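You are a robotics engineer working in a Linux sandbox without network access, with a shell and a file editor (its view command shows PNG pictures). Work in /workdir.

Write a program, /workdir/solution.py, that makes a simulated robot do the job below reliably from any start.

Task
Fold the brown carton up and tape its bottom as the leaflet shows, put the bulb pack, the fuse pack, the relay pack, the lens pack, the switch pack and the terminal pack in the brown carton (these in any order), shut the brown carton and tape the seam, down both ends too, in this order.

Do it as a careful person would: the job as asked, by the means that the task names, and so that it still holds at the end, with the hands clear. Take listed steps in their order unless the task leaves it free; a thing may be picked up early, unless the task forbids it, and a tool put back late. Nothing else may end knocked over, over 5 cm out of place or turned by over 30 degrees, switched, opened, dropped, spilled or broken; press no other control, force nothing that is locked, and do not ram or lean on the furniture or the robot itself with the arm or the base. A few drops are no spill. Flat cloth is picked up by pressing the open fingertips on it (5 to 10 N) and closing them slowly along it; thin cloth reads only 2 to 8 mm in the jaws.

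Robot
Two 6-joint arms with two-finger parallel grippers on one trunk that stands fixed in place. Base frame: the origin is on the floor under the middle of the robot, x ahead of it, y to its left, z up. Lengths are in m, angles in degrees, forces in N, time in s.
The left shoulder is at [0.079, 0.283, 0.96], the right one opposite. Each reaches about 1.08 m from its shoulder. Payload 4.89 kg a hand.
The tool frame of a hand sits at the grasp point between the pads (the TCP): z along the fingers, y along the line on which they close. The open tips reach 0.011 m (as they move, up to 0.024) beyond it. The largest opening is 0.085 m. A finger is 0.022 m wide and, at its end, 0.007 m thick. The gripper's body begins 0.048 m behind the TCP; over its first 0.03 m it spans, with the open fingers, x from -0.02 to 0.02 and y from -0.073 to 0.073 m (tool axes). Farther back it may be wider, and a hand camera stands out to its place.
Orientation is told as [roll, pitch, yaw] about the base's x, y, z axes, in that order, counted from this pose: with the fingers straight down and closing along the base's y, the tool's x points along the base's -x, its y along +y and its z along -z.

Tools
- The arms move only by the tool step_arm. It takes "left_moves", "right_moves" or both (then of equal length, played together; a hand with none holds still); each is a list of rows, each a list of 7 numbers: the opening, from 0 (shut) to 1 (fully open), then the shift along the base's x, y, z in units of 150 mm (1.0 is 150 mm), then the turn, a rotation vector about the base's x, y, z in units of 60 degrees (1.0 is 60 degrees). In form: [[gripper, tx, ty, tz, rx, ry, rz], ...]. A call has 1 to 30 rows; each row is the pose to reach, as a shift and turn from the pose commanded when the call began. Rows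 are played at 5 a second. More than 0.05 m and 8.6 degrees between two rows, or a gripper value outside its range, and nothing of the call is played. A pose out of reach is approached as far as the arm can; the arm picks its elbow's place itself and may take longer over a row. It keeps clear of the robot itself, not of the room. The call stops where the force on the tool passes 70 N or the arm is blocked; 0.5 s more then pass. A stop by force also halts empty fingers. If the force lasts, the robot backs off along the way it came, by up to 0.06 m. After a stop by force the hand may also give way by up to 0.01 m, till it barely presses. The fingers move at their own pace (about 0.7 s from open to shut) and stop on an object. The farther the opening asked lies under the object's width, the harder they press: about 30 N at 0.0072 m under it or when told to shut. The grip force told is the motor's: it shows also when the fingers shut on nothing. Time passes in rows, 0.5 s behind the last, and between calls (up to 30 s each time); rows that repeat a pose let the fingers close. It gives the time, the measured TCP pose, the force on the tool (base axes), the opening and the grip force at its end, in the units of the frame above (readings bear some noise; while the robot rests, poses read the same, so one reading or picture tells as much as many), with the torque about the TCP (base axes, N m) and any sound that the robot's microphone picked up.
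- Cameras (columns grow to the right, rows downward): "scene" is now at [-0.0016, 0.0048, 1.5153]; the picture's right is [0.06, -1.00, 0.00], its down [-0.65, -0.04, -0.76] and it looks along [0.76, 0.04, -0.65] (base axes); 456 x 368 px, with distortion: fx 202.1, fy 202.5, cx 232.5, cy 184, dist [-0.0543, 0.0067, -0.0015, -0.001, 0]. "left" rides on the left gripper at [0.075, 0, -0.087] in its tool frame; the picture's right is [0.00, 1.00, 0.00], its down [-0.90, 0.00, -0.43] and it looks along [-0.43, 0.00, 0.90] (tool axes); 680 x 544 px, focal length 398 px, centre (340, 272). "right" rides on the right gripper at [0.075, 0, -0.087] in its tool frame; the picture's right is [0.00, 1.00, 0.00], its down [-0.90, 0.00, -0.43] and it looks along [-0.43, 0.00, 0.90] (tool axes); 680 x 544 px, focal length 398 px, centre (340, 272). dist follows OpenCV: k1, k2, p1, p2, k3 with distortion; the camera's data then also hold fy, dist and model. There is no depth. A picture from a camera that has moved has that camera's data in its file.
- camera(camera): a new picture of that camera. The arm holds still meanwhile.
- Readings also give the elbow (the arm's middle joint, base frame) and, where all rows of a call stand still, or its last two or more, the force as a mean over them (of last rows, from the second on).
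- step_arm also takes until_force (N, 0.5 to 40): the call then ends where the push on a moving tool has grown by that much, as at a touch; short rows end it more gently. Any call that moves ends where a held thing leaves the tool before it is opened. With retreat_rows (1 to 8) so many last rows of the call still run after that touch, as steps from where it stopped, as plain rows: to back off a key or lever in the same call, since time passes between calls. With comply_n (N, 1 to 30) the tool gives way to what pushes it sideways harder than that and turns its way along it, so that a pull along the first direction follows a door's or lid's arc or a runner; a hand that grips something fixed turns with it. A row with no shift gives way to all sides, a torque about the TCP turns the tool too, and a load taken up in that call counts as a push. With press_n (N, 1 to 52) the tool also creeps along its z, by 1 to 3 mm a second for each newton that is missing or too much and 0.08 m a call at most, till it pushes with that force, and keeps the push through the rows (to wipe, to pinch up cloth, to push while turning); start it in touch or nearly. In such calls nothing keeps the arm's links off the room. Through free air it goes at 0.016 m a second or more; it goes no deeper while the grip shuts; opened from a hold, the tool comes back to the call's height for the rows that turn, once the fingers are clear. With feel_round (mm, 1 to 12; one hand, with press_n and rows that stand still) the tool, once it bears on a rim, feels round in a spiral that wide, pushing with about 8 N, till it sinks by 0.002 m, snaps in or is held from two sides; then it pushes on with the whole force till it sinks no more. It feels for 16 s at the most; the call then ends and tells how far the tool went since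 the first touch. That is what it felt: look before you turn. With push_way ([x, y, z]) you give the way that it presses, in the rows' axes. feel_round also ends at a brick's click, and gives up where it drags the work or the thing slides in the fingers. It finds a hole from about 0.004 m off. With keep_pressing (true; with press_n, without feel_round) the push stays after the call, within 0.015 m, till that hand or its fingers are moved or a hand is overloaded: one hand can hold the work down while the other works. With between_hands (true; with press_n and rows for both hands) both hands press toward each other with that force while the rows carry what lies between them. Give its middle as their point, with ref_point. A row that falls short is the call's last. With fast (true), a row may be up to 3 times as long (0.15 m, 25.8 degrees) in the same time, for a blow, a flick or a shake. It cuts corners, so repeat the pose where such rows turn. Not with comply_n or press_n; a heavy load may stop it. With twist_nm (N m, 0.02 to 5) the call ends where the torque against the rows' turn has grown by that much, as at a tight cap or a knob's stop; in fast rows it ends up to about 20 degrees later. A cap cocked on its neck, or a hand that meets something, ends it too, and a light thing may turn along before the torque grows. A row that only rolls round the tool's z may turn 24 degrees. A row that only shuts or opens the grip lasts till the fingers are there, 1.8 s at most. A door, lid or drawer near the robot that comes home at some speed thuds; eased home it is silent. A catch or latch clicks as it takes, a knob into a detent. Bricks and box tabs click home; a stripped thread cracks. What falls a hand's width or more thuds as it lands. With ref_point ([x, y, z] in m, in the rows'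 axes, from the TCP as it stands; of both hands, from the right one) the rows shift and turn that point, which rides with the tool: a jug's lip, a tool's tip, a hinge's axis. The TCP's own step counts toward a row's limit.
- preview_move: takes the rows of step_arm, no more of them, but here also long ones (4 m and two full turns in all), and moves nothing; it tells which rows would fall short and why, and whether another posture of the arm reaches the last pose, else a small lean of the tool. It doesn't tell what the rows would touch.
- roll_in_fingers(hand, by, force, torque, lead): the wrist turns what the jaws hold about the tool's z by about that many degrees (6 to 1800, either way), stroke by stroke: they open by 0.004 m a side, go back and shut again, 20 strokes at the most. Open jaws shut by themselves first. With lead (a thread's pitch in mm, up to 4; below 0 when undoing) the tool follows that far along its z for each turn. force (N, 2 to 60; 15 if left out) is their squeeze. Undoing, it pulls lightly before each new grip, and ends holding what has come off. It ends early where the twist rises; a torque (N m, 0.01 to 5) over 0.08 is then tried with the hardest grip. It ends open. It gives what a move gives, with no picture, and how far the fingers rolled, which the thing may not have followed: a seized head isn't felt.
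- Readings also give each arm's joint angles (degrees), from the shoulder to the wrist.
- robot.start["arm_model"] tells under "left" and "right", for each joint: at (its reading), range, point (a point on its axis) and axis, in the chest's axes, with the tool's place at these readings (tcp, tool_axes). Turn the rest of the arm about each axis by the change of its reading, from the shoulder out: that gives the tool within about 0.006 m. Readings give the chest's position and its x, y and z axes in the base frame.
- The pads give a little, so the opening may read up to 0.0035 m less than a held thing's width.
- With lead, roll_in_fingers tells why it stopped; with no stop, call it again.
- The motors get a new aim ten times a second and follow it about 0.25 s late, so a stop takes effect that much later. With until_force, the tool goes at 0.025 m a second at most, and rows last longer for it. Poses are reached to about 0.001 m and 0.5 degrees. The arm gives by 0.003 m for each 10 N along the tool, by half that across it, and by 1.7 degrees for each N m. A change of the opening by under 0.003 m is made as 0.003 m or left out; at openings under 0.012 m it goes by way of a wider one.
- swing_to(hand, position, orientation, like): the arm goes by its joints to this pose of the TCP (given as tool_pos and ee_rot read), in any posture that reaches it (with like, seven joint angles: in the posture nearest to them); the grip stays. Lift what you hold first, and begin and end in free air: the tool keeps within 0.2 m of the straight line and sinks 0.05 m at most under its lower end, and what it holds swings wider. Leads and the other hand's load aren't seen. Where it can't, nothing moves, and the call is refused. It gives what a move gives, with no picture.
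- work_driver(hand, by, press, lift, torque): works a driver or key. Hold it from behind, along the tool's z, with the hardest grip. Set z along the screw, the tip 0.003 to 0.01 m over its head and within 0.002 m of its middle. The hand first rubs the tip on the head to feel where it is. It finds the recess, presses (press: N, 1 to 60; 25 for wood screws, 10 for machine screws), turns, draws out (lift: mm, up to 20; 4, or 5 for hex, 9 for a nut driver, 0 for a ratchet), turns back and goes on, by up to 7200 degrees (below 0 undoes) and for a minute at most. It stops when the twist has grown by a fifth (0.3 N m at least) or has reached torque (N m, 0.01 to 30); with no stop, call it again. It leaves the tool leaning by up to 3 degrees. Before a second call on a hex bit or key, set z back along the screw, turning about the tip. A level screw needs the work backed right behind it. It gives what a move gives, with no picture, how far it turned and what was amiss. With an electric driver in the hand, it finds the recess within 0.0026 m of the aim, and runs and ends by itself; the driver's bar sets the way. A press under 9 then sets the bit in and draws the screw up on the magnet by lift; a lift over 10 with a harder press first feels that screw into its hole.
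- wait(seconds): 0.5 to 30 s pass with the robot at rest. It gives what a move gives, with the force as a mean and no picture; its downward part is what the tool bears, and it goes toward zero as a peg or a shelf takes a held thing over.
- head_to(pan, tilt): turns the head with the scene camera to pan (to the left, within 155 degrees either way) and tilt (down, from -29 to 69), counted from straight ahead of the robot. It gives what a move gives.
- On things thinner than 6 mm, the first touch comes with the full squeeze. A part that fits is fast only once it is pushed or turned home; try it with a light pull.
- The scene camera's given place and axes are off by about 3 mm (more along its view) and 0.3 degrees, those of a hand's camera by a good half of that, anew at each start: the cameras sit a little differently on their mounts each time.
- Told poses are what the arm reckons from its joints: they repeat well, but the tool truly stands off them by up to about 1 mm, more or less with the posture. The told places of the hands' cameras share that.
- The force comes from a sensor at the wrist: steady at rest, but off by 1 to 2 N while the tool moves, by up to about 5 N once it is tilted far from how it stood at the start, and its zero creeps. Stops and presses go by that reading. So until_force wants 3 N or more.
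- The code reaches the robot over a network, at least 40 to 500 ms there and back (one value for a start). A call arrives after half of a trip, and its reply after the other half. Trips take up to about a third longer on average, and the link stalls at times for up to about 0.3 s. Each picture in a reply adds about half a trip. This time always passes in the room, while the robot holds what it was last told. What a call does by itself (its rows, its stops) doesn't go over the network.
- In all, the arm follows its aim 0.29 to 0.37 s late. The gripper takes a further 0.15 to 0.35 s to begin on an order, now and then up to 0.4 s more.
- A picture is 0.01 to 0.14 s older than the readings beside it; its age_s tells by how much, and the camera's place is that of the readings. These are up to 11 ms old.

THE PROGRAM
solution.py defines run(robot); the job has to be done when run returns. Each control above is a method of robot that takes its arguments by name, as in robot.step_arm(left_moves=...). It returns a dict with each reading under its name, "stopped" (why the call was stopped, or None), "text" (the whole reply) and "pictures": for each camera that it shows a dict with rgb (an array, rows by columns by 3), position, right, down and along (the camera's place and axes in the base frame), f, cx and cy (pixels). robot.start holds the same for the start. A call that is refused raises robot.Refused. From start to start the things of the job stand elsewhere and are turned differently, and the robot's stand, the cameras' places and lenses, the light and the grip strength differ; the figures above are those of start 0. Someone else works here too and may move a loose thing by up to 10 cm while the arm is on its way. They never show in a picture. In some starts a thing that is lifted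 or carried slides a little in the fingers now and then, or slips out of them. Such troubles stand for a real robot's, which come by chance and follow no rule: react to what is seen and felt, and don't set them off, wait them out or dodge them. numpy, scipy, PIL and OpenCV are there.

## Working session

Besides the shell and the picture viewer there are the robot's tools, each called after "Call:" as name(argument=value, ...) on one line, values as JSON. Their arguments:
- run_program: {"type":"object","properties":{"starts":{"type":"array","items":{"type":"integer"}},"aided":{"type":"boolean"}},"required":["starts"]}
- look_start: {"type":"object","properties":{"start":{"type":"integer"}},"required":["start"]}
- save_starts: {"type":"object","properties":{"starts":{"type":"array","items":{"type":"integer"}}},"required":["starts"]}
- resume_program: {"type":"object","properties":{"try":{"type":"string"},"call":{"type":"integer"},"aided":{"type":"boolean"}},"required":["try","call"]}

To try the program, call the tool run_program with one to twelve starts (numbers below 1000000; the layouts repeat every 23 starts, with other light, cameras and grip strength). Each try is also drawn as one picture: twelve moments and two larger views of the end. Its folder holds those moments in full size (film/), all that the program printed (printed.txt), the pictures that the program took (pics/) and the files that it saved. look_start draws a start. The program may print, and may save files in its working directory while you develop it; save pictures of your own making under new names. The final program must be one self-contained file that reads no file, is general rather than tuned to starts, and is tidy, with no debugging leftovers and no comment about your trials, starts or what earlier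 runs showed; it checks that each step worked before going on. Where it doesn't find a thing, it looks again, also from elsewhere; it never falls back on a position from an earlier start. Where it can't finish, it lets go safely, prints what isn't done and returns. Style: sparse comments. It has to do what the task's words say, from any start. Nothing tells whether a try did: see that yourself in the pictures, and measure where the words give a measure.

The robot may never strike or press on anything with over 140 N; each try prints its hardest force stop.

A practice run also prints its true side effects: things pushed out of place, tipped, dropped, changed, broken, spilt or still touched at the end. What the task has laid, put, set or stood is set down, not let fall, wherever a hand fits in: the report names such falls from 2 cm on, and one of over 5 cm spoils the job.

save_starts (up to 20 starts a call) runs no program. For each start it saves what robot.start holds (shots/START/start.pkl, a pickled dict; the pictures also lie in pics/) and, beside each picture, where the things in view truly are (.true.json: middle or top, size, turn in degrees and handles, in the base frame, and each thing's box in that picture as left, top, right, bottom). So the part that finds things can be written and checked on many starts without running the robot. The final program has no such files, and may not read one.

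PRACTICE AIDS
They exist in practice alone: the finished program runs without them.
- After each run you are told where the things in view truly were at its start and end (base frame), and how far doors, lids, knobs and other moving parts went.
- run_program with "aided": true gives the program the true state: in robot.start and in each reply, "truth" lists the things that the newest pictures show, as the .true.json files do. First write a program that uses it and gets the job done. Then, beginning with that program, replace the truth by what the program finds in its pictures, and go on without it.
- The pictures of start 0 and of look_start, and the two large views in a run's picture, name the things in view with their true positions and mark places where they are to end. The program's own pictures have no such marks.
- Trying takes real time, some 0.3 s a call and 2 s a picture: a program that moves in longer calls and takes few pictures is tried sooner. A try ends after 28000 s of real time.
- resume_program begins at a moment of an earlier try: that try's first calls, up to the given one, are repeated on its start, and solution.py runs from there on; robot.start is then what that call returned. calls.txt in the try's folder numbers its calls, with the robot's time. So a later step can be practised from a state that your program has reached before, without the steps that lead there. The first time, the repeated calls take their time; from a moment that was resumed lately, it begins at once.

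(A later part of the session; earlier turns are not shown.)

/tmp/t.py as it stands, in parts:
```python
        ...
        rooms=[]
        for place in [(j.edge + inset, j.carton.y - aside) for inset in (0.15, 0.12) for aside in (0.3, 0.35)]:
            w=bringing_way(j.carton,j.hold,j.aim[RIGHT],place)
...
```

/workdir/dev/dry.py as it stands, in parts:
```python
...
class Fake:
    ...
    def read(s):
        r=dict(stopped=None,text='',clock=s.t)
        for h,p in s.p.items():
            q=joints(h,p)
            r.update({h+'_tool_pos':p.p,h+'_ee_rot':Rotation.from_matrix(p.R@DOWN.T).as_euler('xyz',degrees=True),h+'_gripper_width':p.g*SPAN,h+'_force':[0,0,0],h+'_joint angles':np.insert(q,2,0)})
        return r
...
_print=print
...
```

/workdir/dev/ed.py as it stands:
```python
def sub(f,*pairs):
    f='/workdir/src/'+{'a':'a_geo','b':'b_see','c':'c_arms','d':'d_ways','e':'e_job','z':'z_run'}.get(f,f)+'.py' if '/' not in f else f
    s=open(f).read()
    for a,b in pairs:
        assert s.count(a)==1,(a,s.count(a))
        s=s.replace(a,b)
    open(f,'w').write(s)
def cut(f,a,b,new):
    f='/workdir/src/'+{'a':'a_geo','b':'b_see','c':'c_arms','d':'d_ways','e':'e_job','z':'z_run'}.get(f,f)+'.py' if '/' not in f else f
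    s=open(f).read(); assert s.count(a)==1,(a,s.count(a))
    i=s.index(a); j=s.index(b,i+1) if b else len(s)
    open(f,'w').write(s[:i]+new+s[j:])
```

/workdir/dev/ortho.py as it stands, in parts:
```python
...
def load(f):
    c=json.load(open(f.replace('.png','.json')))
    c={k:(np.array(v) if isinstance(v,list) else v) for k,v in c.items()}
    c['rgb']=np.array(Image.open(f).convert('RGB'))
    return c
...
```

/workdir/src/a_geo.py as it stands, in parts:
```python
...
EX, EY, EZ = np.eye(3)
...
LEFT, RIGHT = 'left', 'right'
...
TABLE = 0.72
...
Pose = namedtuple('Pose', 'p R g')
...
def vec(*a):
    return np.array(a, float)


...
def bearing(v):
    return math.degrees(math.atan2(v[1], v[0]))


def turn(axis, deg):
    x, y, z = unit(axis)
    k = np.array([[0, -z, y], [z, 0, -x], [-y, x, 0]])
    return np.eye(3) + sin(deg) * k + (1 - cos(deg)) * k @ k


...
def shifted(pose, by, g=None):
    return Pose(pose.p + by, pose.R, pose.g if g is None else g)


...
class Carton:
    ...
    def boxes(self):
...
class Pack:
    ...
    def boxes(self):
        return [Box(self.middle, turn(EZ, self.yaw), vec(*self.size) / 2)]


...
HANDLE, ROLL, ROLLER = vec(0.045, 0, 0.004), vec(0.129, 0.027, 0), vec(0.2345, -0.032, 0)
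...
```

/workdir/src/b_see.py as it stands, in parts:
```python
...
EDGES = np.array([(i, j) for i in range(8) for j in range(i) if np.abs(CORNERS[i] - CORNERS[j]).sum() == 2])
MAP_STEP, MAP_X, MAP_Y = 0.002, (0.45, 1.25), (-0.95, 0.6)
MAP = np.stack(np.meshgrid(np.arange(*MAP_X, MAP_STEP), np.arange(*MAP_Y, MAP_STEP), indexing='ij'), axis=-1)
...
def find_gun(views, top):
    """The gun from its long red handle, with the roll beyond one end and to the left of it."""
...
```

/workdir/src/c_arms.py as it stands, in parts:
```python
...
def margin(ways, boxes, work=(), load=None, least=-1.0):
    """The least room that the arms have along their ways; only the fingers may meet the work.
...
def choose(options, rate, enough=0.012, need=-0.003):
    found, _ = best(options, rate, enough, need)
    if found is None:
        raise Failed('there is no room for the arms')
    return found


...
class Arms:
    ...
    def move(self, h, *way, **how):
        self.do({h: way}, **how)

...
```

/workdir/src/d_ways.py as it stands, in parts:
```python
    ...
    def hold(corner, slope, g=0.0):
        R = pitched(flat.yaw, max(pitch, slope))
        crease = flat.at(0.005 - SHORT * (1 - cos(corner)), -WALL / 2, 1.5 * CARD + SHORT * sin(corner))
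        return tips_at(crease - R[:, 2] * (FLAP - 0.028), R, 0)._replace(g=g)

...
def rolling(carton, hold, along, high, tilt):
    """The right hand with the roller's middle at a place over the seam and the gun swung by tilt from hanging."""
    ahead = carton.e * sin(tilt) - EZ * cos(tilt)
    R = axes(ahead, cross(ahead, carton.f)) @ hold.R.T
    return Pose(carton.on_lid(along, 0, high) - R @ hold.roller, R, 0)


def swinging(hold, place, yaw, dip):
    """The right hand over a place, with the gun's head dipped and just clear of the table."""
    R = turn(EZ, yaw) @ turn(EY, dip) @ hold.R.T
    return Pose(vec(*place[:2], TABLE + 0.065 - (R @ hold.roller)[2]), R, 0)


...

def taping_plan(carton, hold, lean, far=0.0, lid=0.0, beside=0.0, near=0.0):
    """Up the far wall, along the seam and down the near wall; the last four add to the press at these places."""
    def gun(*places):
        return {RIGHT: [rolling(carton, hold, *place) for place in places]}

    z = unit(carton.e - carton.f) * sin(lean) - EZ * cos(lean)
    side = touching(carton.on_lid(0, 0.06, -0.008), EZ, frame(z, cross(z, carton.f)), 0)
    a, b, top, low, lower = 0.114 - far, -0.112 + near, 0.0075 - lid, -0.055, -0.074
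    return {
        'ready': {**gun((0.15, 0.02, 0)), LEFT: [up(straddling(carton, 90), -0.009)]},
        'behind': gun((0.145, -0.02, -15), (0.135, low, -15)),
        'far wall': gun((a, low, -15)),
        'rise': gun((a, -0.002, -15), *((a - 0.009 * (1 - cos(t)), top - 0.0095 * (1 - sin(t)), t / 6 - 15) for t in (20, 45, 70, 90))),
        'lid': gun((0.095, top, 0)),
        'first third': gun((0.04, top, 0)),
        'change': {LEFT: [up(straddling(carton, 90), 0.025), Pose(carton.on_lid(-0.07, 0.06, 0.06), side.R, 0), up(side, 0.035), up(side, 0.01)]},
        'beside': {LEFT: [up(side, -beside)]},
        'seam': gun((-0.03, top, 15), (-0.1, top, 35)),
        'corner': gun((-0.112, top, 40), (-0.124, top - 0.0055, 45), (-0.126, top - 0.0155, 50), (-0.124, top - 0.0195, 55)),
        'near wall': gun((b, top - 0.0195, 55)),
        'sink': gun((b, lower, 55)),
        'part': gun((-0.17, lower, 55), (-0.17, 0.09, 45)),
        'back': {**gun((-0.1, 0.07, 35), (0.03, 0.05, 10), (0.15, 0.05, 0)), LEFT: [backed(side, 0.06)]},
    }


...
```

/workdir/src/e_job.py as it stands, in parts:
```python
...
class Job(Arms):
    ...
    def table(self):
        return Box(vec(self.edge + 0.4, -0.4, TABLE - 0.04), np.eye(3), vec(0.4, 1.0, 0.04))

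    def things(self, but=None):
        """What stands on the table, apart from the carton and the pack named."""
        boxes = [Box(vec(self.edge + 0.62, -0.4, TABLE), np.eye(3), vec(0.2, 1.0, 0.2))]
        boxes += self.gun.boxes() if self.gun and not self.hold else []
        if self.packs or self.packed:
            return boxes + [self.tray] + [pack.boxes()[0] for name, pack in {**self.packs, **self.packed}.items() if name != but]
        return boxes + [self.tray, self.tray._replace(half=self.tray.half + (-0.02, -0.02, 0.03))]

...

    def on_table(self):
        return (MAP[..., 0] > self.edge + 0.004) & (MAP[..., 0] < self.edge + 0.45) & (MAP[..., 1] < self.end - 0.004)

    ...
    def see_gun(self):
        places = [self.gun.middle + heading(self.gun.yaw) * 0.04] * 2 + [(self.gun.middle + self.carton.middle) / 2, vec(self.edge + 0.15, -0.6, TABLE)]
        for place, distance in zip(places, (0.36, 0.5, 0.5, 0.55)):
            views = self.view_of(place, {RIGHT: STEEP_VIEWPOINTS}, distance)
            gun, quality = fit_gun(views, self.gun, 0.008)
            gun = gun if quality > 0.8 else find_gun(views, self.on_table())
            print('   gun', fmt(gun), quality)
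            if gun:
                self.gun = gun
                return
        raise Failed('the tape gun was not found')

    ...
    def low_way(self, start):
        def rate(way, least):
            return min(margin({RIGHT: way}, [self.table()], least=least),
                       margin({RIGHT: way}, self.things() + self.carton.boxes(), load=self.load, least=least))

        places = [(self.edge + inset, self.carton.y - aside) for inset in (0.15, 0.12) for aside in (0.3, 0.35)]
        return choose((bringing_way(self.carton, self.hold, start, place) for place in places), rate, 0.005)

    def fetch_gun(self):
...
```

```bash
cd /workdir; for s in 0 2 5 11; do echo "-- $s"; grep -A12 "take_gun" runs/047_start$s/log.txt | grep -v "^--" | cut -c1-110 | tail -12; ls runs/047_start$s | grep view | tail -4 | tr '\n' ' '; done; python3 - <<'EOF'
import pickle,glob,numpy as np
from PIL import Image
ims=[]
for s in (0,2,5,11):
    fs=sorted(glob.glob('/workdir/runs/047_start%d/view_*.pkl'%s))[-4:]
    for f in (fs[0],fs[3]):
        d=pickle.load(open(f,'rb')); ims.append(Image.fromarray(np.asarray(d['pic']['rgb']).astype(np.uint8)).resize((380,304)))
o=Image.new('RGB',(380*4,304*2))
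for i,im in enumerate(ims): o.paste(im,(i//2*380,i%2*304))
o.save('/tmp/m.png')
EOF
```

```text
-- 0
   gun (0.7906 -0.4394 0.4) 0.8873574632972301
   gun 0.820406569143525 35 0
   gun (0.7537 -0.5316 32.6) 0.35287864443401884
== #114 t290 take_gun inv(0.7780 -0.1205 -46.1 c90 n90 f90 r90 l90) 00:06
   gun (0.7549 -0.5305 33.4) 0.9092800373763229
   gun 0.845260372174479 35 0
   gun None 0.4909951257548944
   gun None 0.5087210987992858
   gun None 0.46285843473366706
   gun None 0.6637218755168215
   #138 failed l F[1.3, -0.2, 18.8] w0.0704 r F[-0.1, -0.2, -0.3] w0.0851
== #138 t345 end inv(0.7780 -0.1205 -46.1 c90 n90 f90 r90 l90) 00:08
view_129.pkl view_132.pkl view_135.pkl view_138.pkl -- 2
== #95 t265 take_gun inv(0.7542 -0.2382 -45.5 c90 n90 f90 r90 l90) 00:05
   gun (0.7922 -0.6735 9.6) 0.856353150998847
   gun 0.8313976105623861 35 0
   #108 heard: thud, thud
   gun None 0.06748838245890411
   gun None 0.07401440316764986
   gun None 0.062473068760967976
   gun None 0.07228817571049327
   #119 failed l F[1.1, -1.8, 17.8] w0.0712 r F[0.6, -0.1, -0.2] w0.0853
== #119 t318 end inv(0.7542 -0.2382 -45.5 c90 n90 f90 r90 l90) 00:07
view_110.pkl view_113.pkl view_116.pkl view_119.pkl -- 5
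   gun 0.830672189822502 35 0
   gun None 0.4784087421425329
   gun (0.6453 -0.4986 -5.6) 0.46991272557751934
== #115 t317 take_gun inv(0.7032 -0.1779 -44.0 c90 n90 f90 r90 l90) 00:06
   gun (0.6375 -0.4977 -4.9) 0.8904412329844794
   gun 0.8123131225649423 35 0
   gun None 0.35587982075447055
   gun None 0.4162037804564335
   gun None 0.39460433233667447
   gun None 0.46776654190830724
   #138 failed l F[-0.2, -1.0, 18.6] w0.0720 r F[-0.6, 0.1, -0.7] w0.0853
== #138 t371 end inv(0.7032 -0.1779 -44.0 c90 n90 f90 r90 l90) 00:08
view_129.pkl view_132.pkl view_135.pkl view_138.pkl -- 11
== #82 t218 take_gun inv(0.6893 -0.1899 -47.9 c90 n90 f90 r90 l90) 00:04
   gun (0.6839 -0.5727 7.4) 0.9027099584917219
   gun 0.8718273668588796 35 0
   gun None 0.37566290664402063
   gun None 0.3888417733782281
   gun None 0.34311145196643084
   gun None 0.3880581293117419
   #106 failed l F[1.7, 1.0, 19.8] w0.0725 r F[0.2, 0.1, -0.9] w0.0851
== #106 t273 end inv(0.6893 -0.1899 -47.9 c90 n90 f90 r90 l90) 00:06
view_097.pkl view_100.pkl view_103.pkl view_106.pkl 
```

View /tmp/m.png

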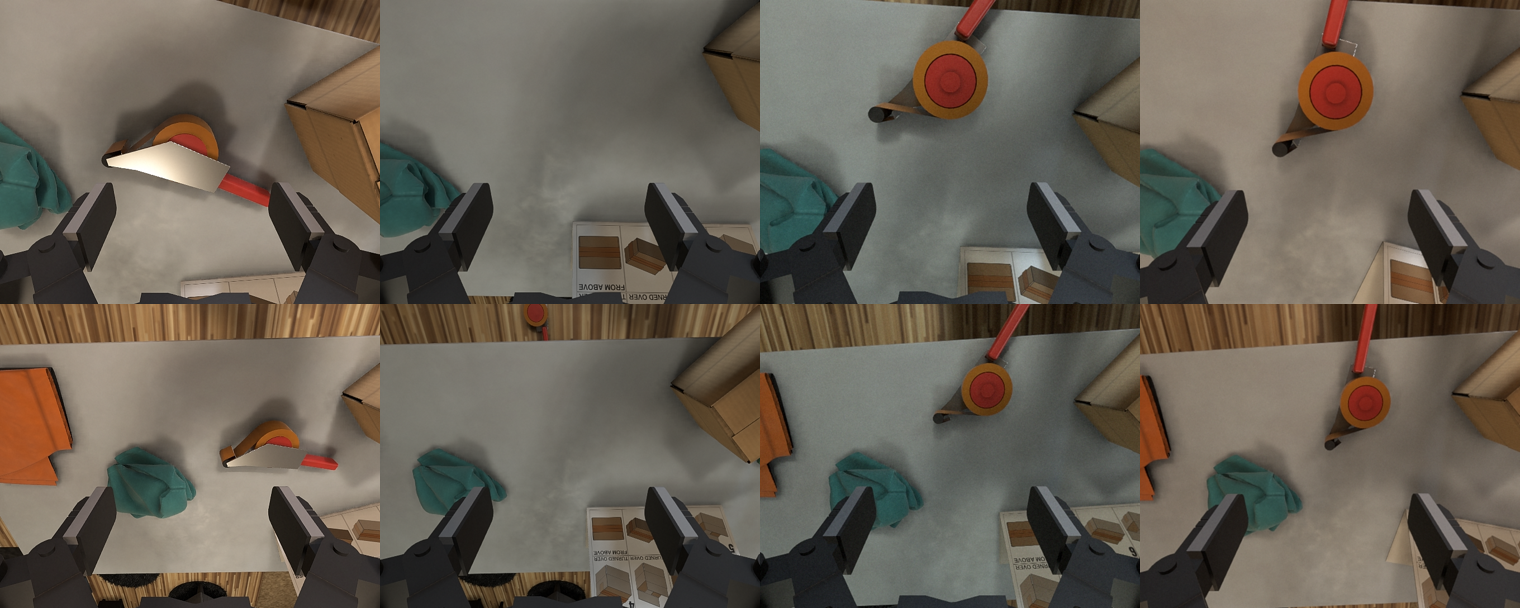

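```bash
cd /workdir && cat > /tmp/p4.py <<'EOF'
exec(open('/workdir/dev/ed.py').read())
cut('d',"def swinging(","def taping_plan(",'''def roll_at(hand, hold):
    return hand.p + hand.R @ (hold.roller + hold.R @ (ROLL - ROLLER))


def swinging(hold, x, y, yaw, dip):
    """The right hand with the gun's roll over a place, and its head dipped and just clear of the table."""
    hand = Pose(np.zeros(3), turn(EZ, yaw) @ turn(EY, dip) @ hold.R.T, 0)
    return shifted(hand, vec(x, y, TABLE + 0.065) - (*roll_at(hand, hold)[:2], (hand.R @ hold.roller)[2]))


def bringing_way(carton, hold, start, place, yaw):
    """Carries the gun low and level to place, turning it to yaw, and then tips it up behind the carton."""
    first = vec(*roll_at(start, hold)[:2], bearing(start.R @ hold.R[:, 0]), 0)
    level = vec(*place, yaw, 0)
    hanging = vec(*roll_at(rolling(carton, hold, 0.17, 0, 0), hold)[:2], carton.yaw - 90, 90)
    stations = [first, level, level + (hanging - level) * (0.35, 0.35, 0.7, 0.5), hanging]
    way = [first] + [at for a, b in zip(stations, stations[1:]) for at in np.linspace(a, b, 7)[1:]]
    return [swinging(hold, *at) for at in way] + [rolling(carton, hold, 0.15, 0.02, 0)]


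''')
sub('e',("""        places = [(self.edge + inset, self.carton.y - aside) for inset in (0.15, 0.12) for aside in (0.3, 0.35)]
        return choose((bringing_way(self.carton, self.hold, start, place) for place in places), rate, 0.005)
""","""        return choose((bringing_way(self.carton, self.hold, start, (self.edge + 0.18, self.carton.y - aside), yaw)
                       for yaw in (-80, -60, -40) for aside in (0.34, 0.38)), rate, 0.008)
"""),
("""    def on_table(self):
        return (MAP[..., 0] > self.edge + 0.004)""","""    def on_table(self, overhang=-0.004):
        return (MAP[..., 0] > self.edge - overhang)"""),
("gun = gun if quality > 0.8 else find_gun(views, self.on_table())","gun = gun if quality > 0.8 else find_gun(views, self.on_table(0.18))"))
sub('b',("MAP_STEP, MAP_X, MAP_Y = 0.002, (0.45, 1.25)","MAP_STEP, MAP_X, MAP_Y = 0.002, (0.4, 1.25)"))
s=open('/tmp/t.py').read()
a=s.index("        for place in"); b=s.index("    except")
open('/tmp/t.py','w').write(s[:a]+'''        for yaw in (-80,-60):
          for aside in (0.34,0.38):
            w=bringing_way(j.carton,j.hold,j.aim[RIGHT],(j.edge+.18,j.carton.y-aside),yaw)
            rooms.append('%.0f/%.0f/%.0f'%(1000*margin({RIGHT:w},[j.table()]),1000*margin({RIGHT:w},j.things()+j.carton.boxes(),load=j.load),1000*margin({RIGHT:w,LEFT:[j.aim[LEFT]]},[],load=j.load)))
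        j.move(RIGHT,*j.low_way(j.aim[RIGHT]),step=.03); t=j.robot.t-t
        _print(n,st[:3],rooms,'%.1fs'%t)
'''+s[b:])
EOF
python3 /tmp/p4.py; dev/build; timeout 500 python3 /tmp/t.py
```

```text
2018 lines
0 inv ['49/-11/64', '49/21/77', '49/-13/83', '49/20/84'] 9.4s
0 upr ['49/-11/75', '49/22/77', '49/22/83', '49/22/84'] 9.0s
2 inv ['49/-5/34', '49/22/68', '49/-7/67', '49/22/85'] 8.2s
2 upr ['49/-11/61', '49/22/74', '49/22/81', '49/22/78'] 9.0s
5 inv ['49/-11/57', '49/21/89', '49/-13/89', '49/20/96'] 9.4s
5 upr ['49/-11/77', '49/22/96', '49/22/96', '49/22/96'] 9.0s
8 inv ['49/-11/61', '49/21/92', '49/-13/89', '49/20/92'] 9.4s
8 upr ['49/-11/82', '49/22/92', '49/22/92', '49/22/92'] 9.0s
12 inv ['49/-11/65', '49/21/90', '49/-13/89', '49/20/90'] 9.4s
12 upr ['49/-11/87', '49/22/90', '49/22/90', '49/22/90'] 9.0s
13 inv ['49/-11/65', '49/21/88', '49/-13/88', '49/20/88'] 9.4s
13 upr ['49/-11/86', '49/22/88', '49/22/88', '49/22/88'] 9.0s
16 inv ['49/-11/52', '49/21/78', '49/-13/84', '49/20/83'] 9.4s
16 upr ['49/-11/71', '49/22/78', '49/22/84', '49/22/83'] 9.0s
17 inv ['49/-11/57', '49/21/78', '49/-13/84', '49/20/84'] 9.4s
17 upr ['49/-11/77', '49/22/78', '49/22/84', '49/22/84'] 9.0s
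```

```bash
cd /workdir && sed -i 's/for aside in (0.34, 0.38)), rate/for aside in (0.38, 0.42)), rate/' src/e_job.py && dev/build work
```

```text
2179 lines
```

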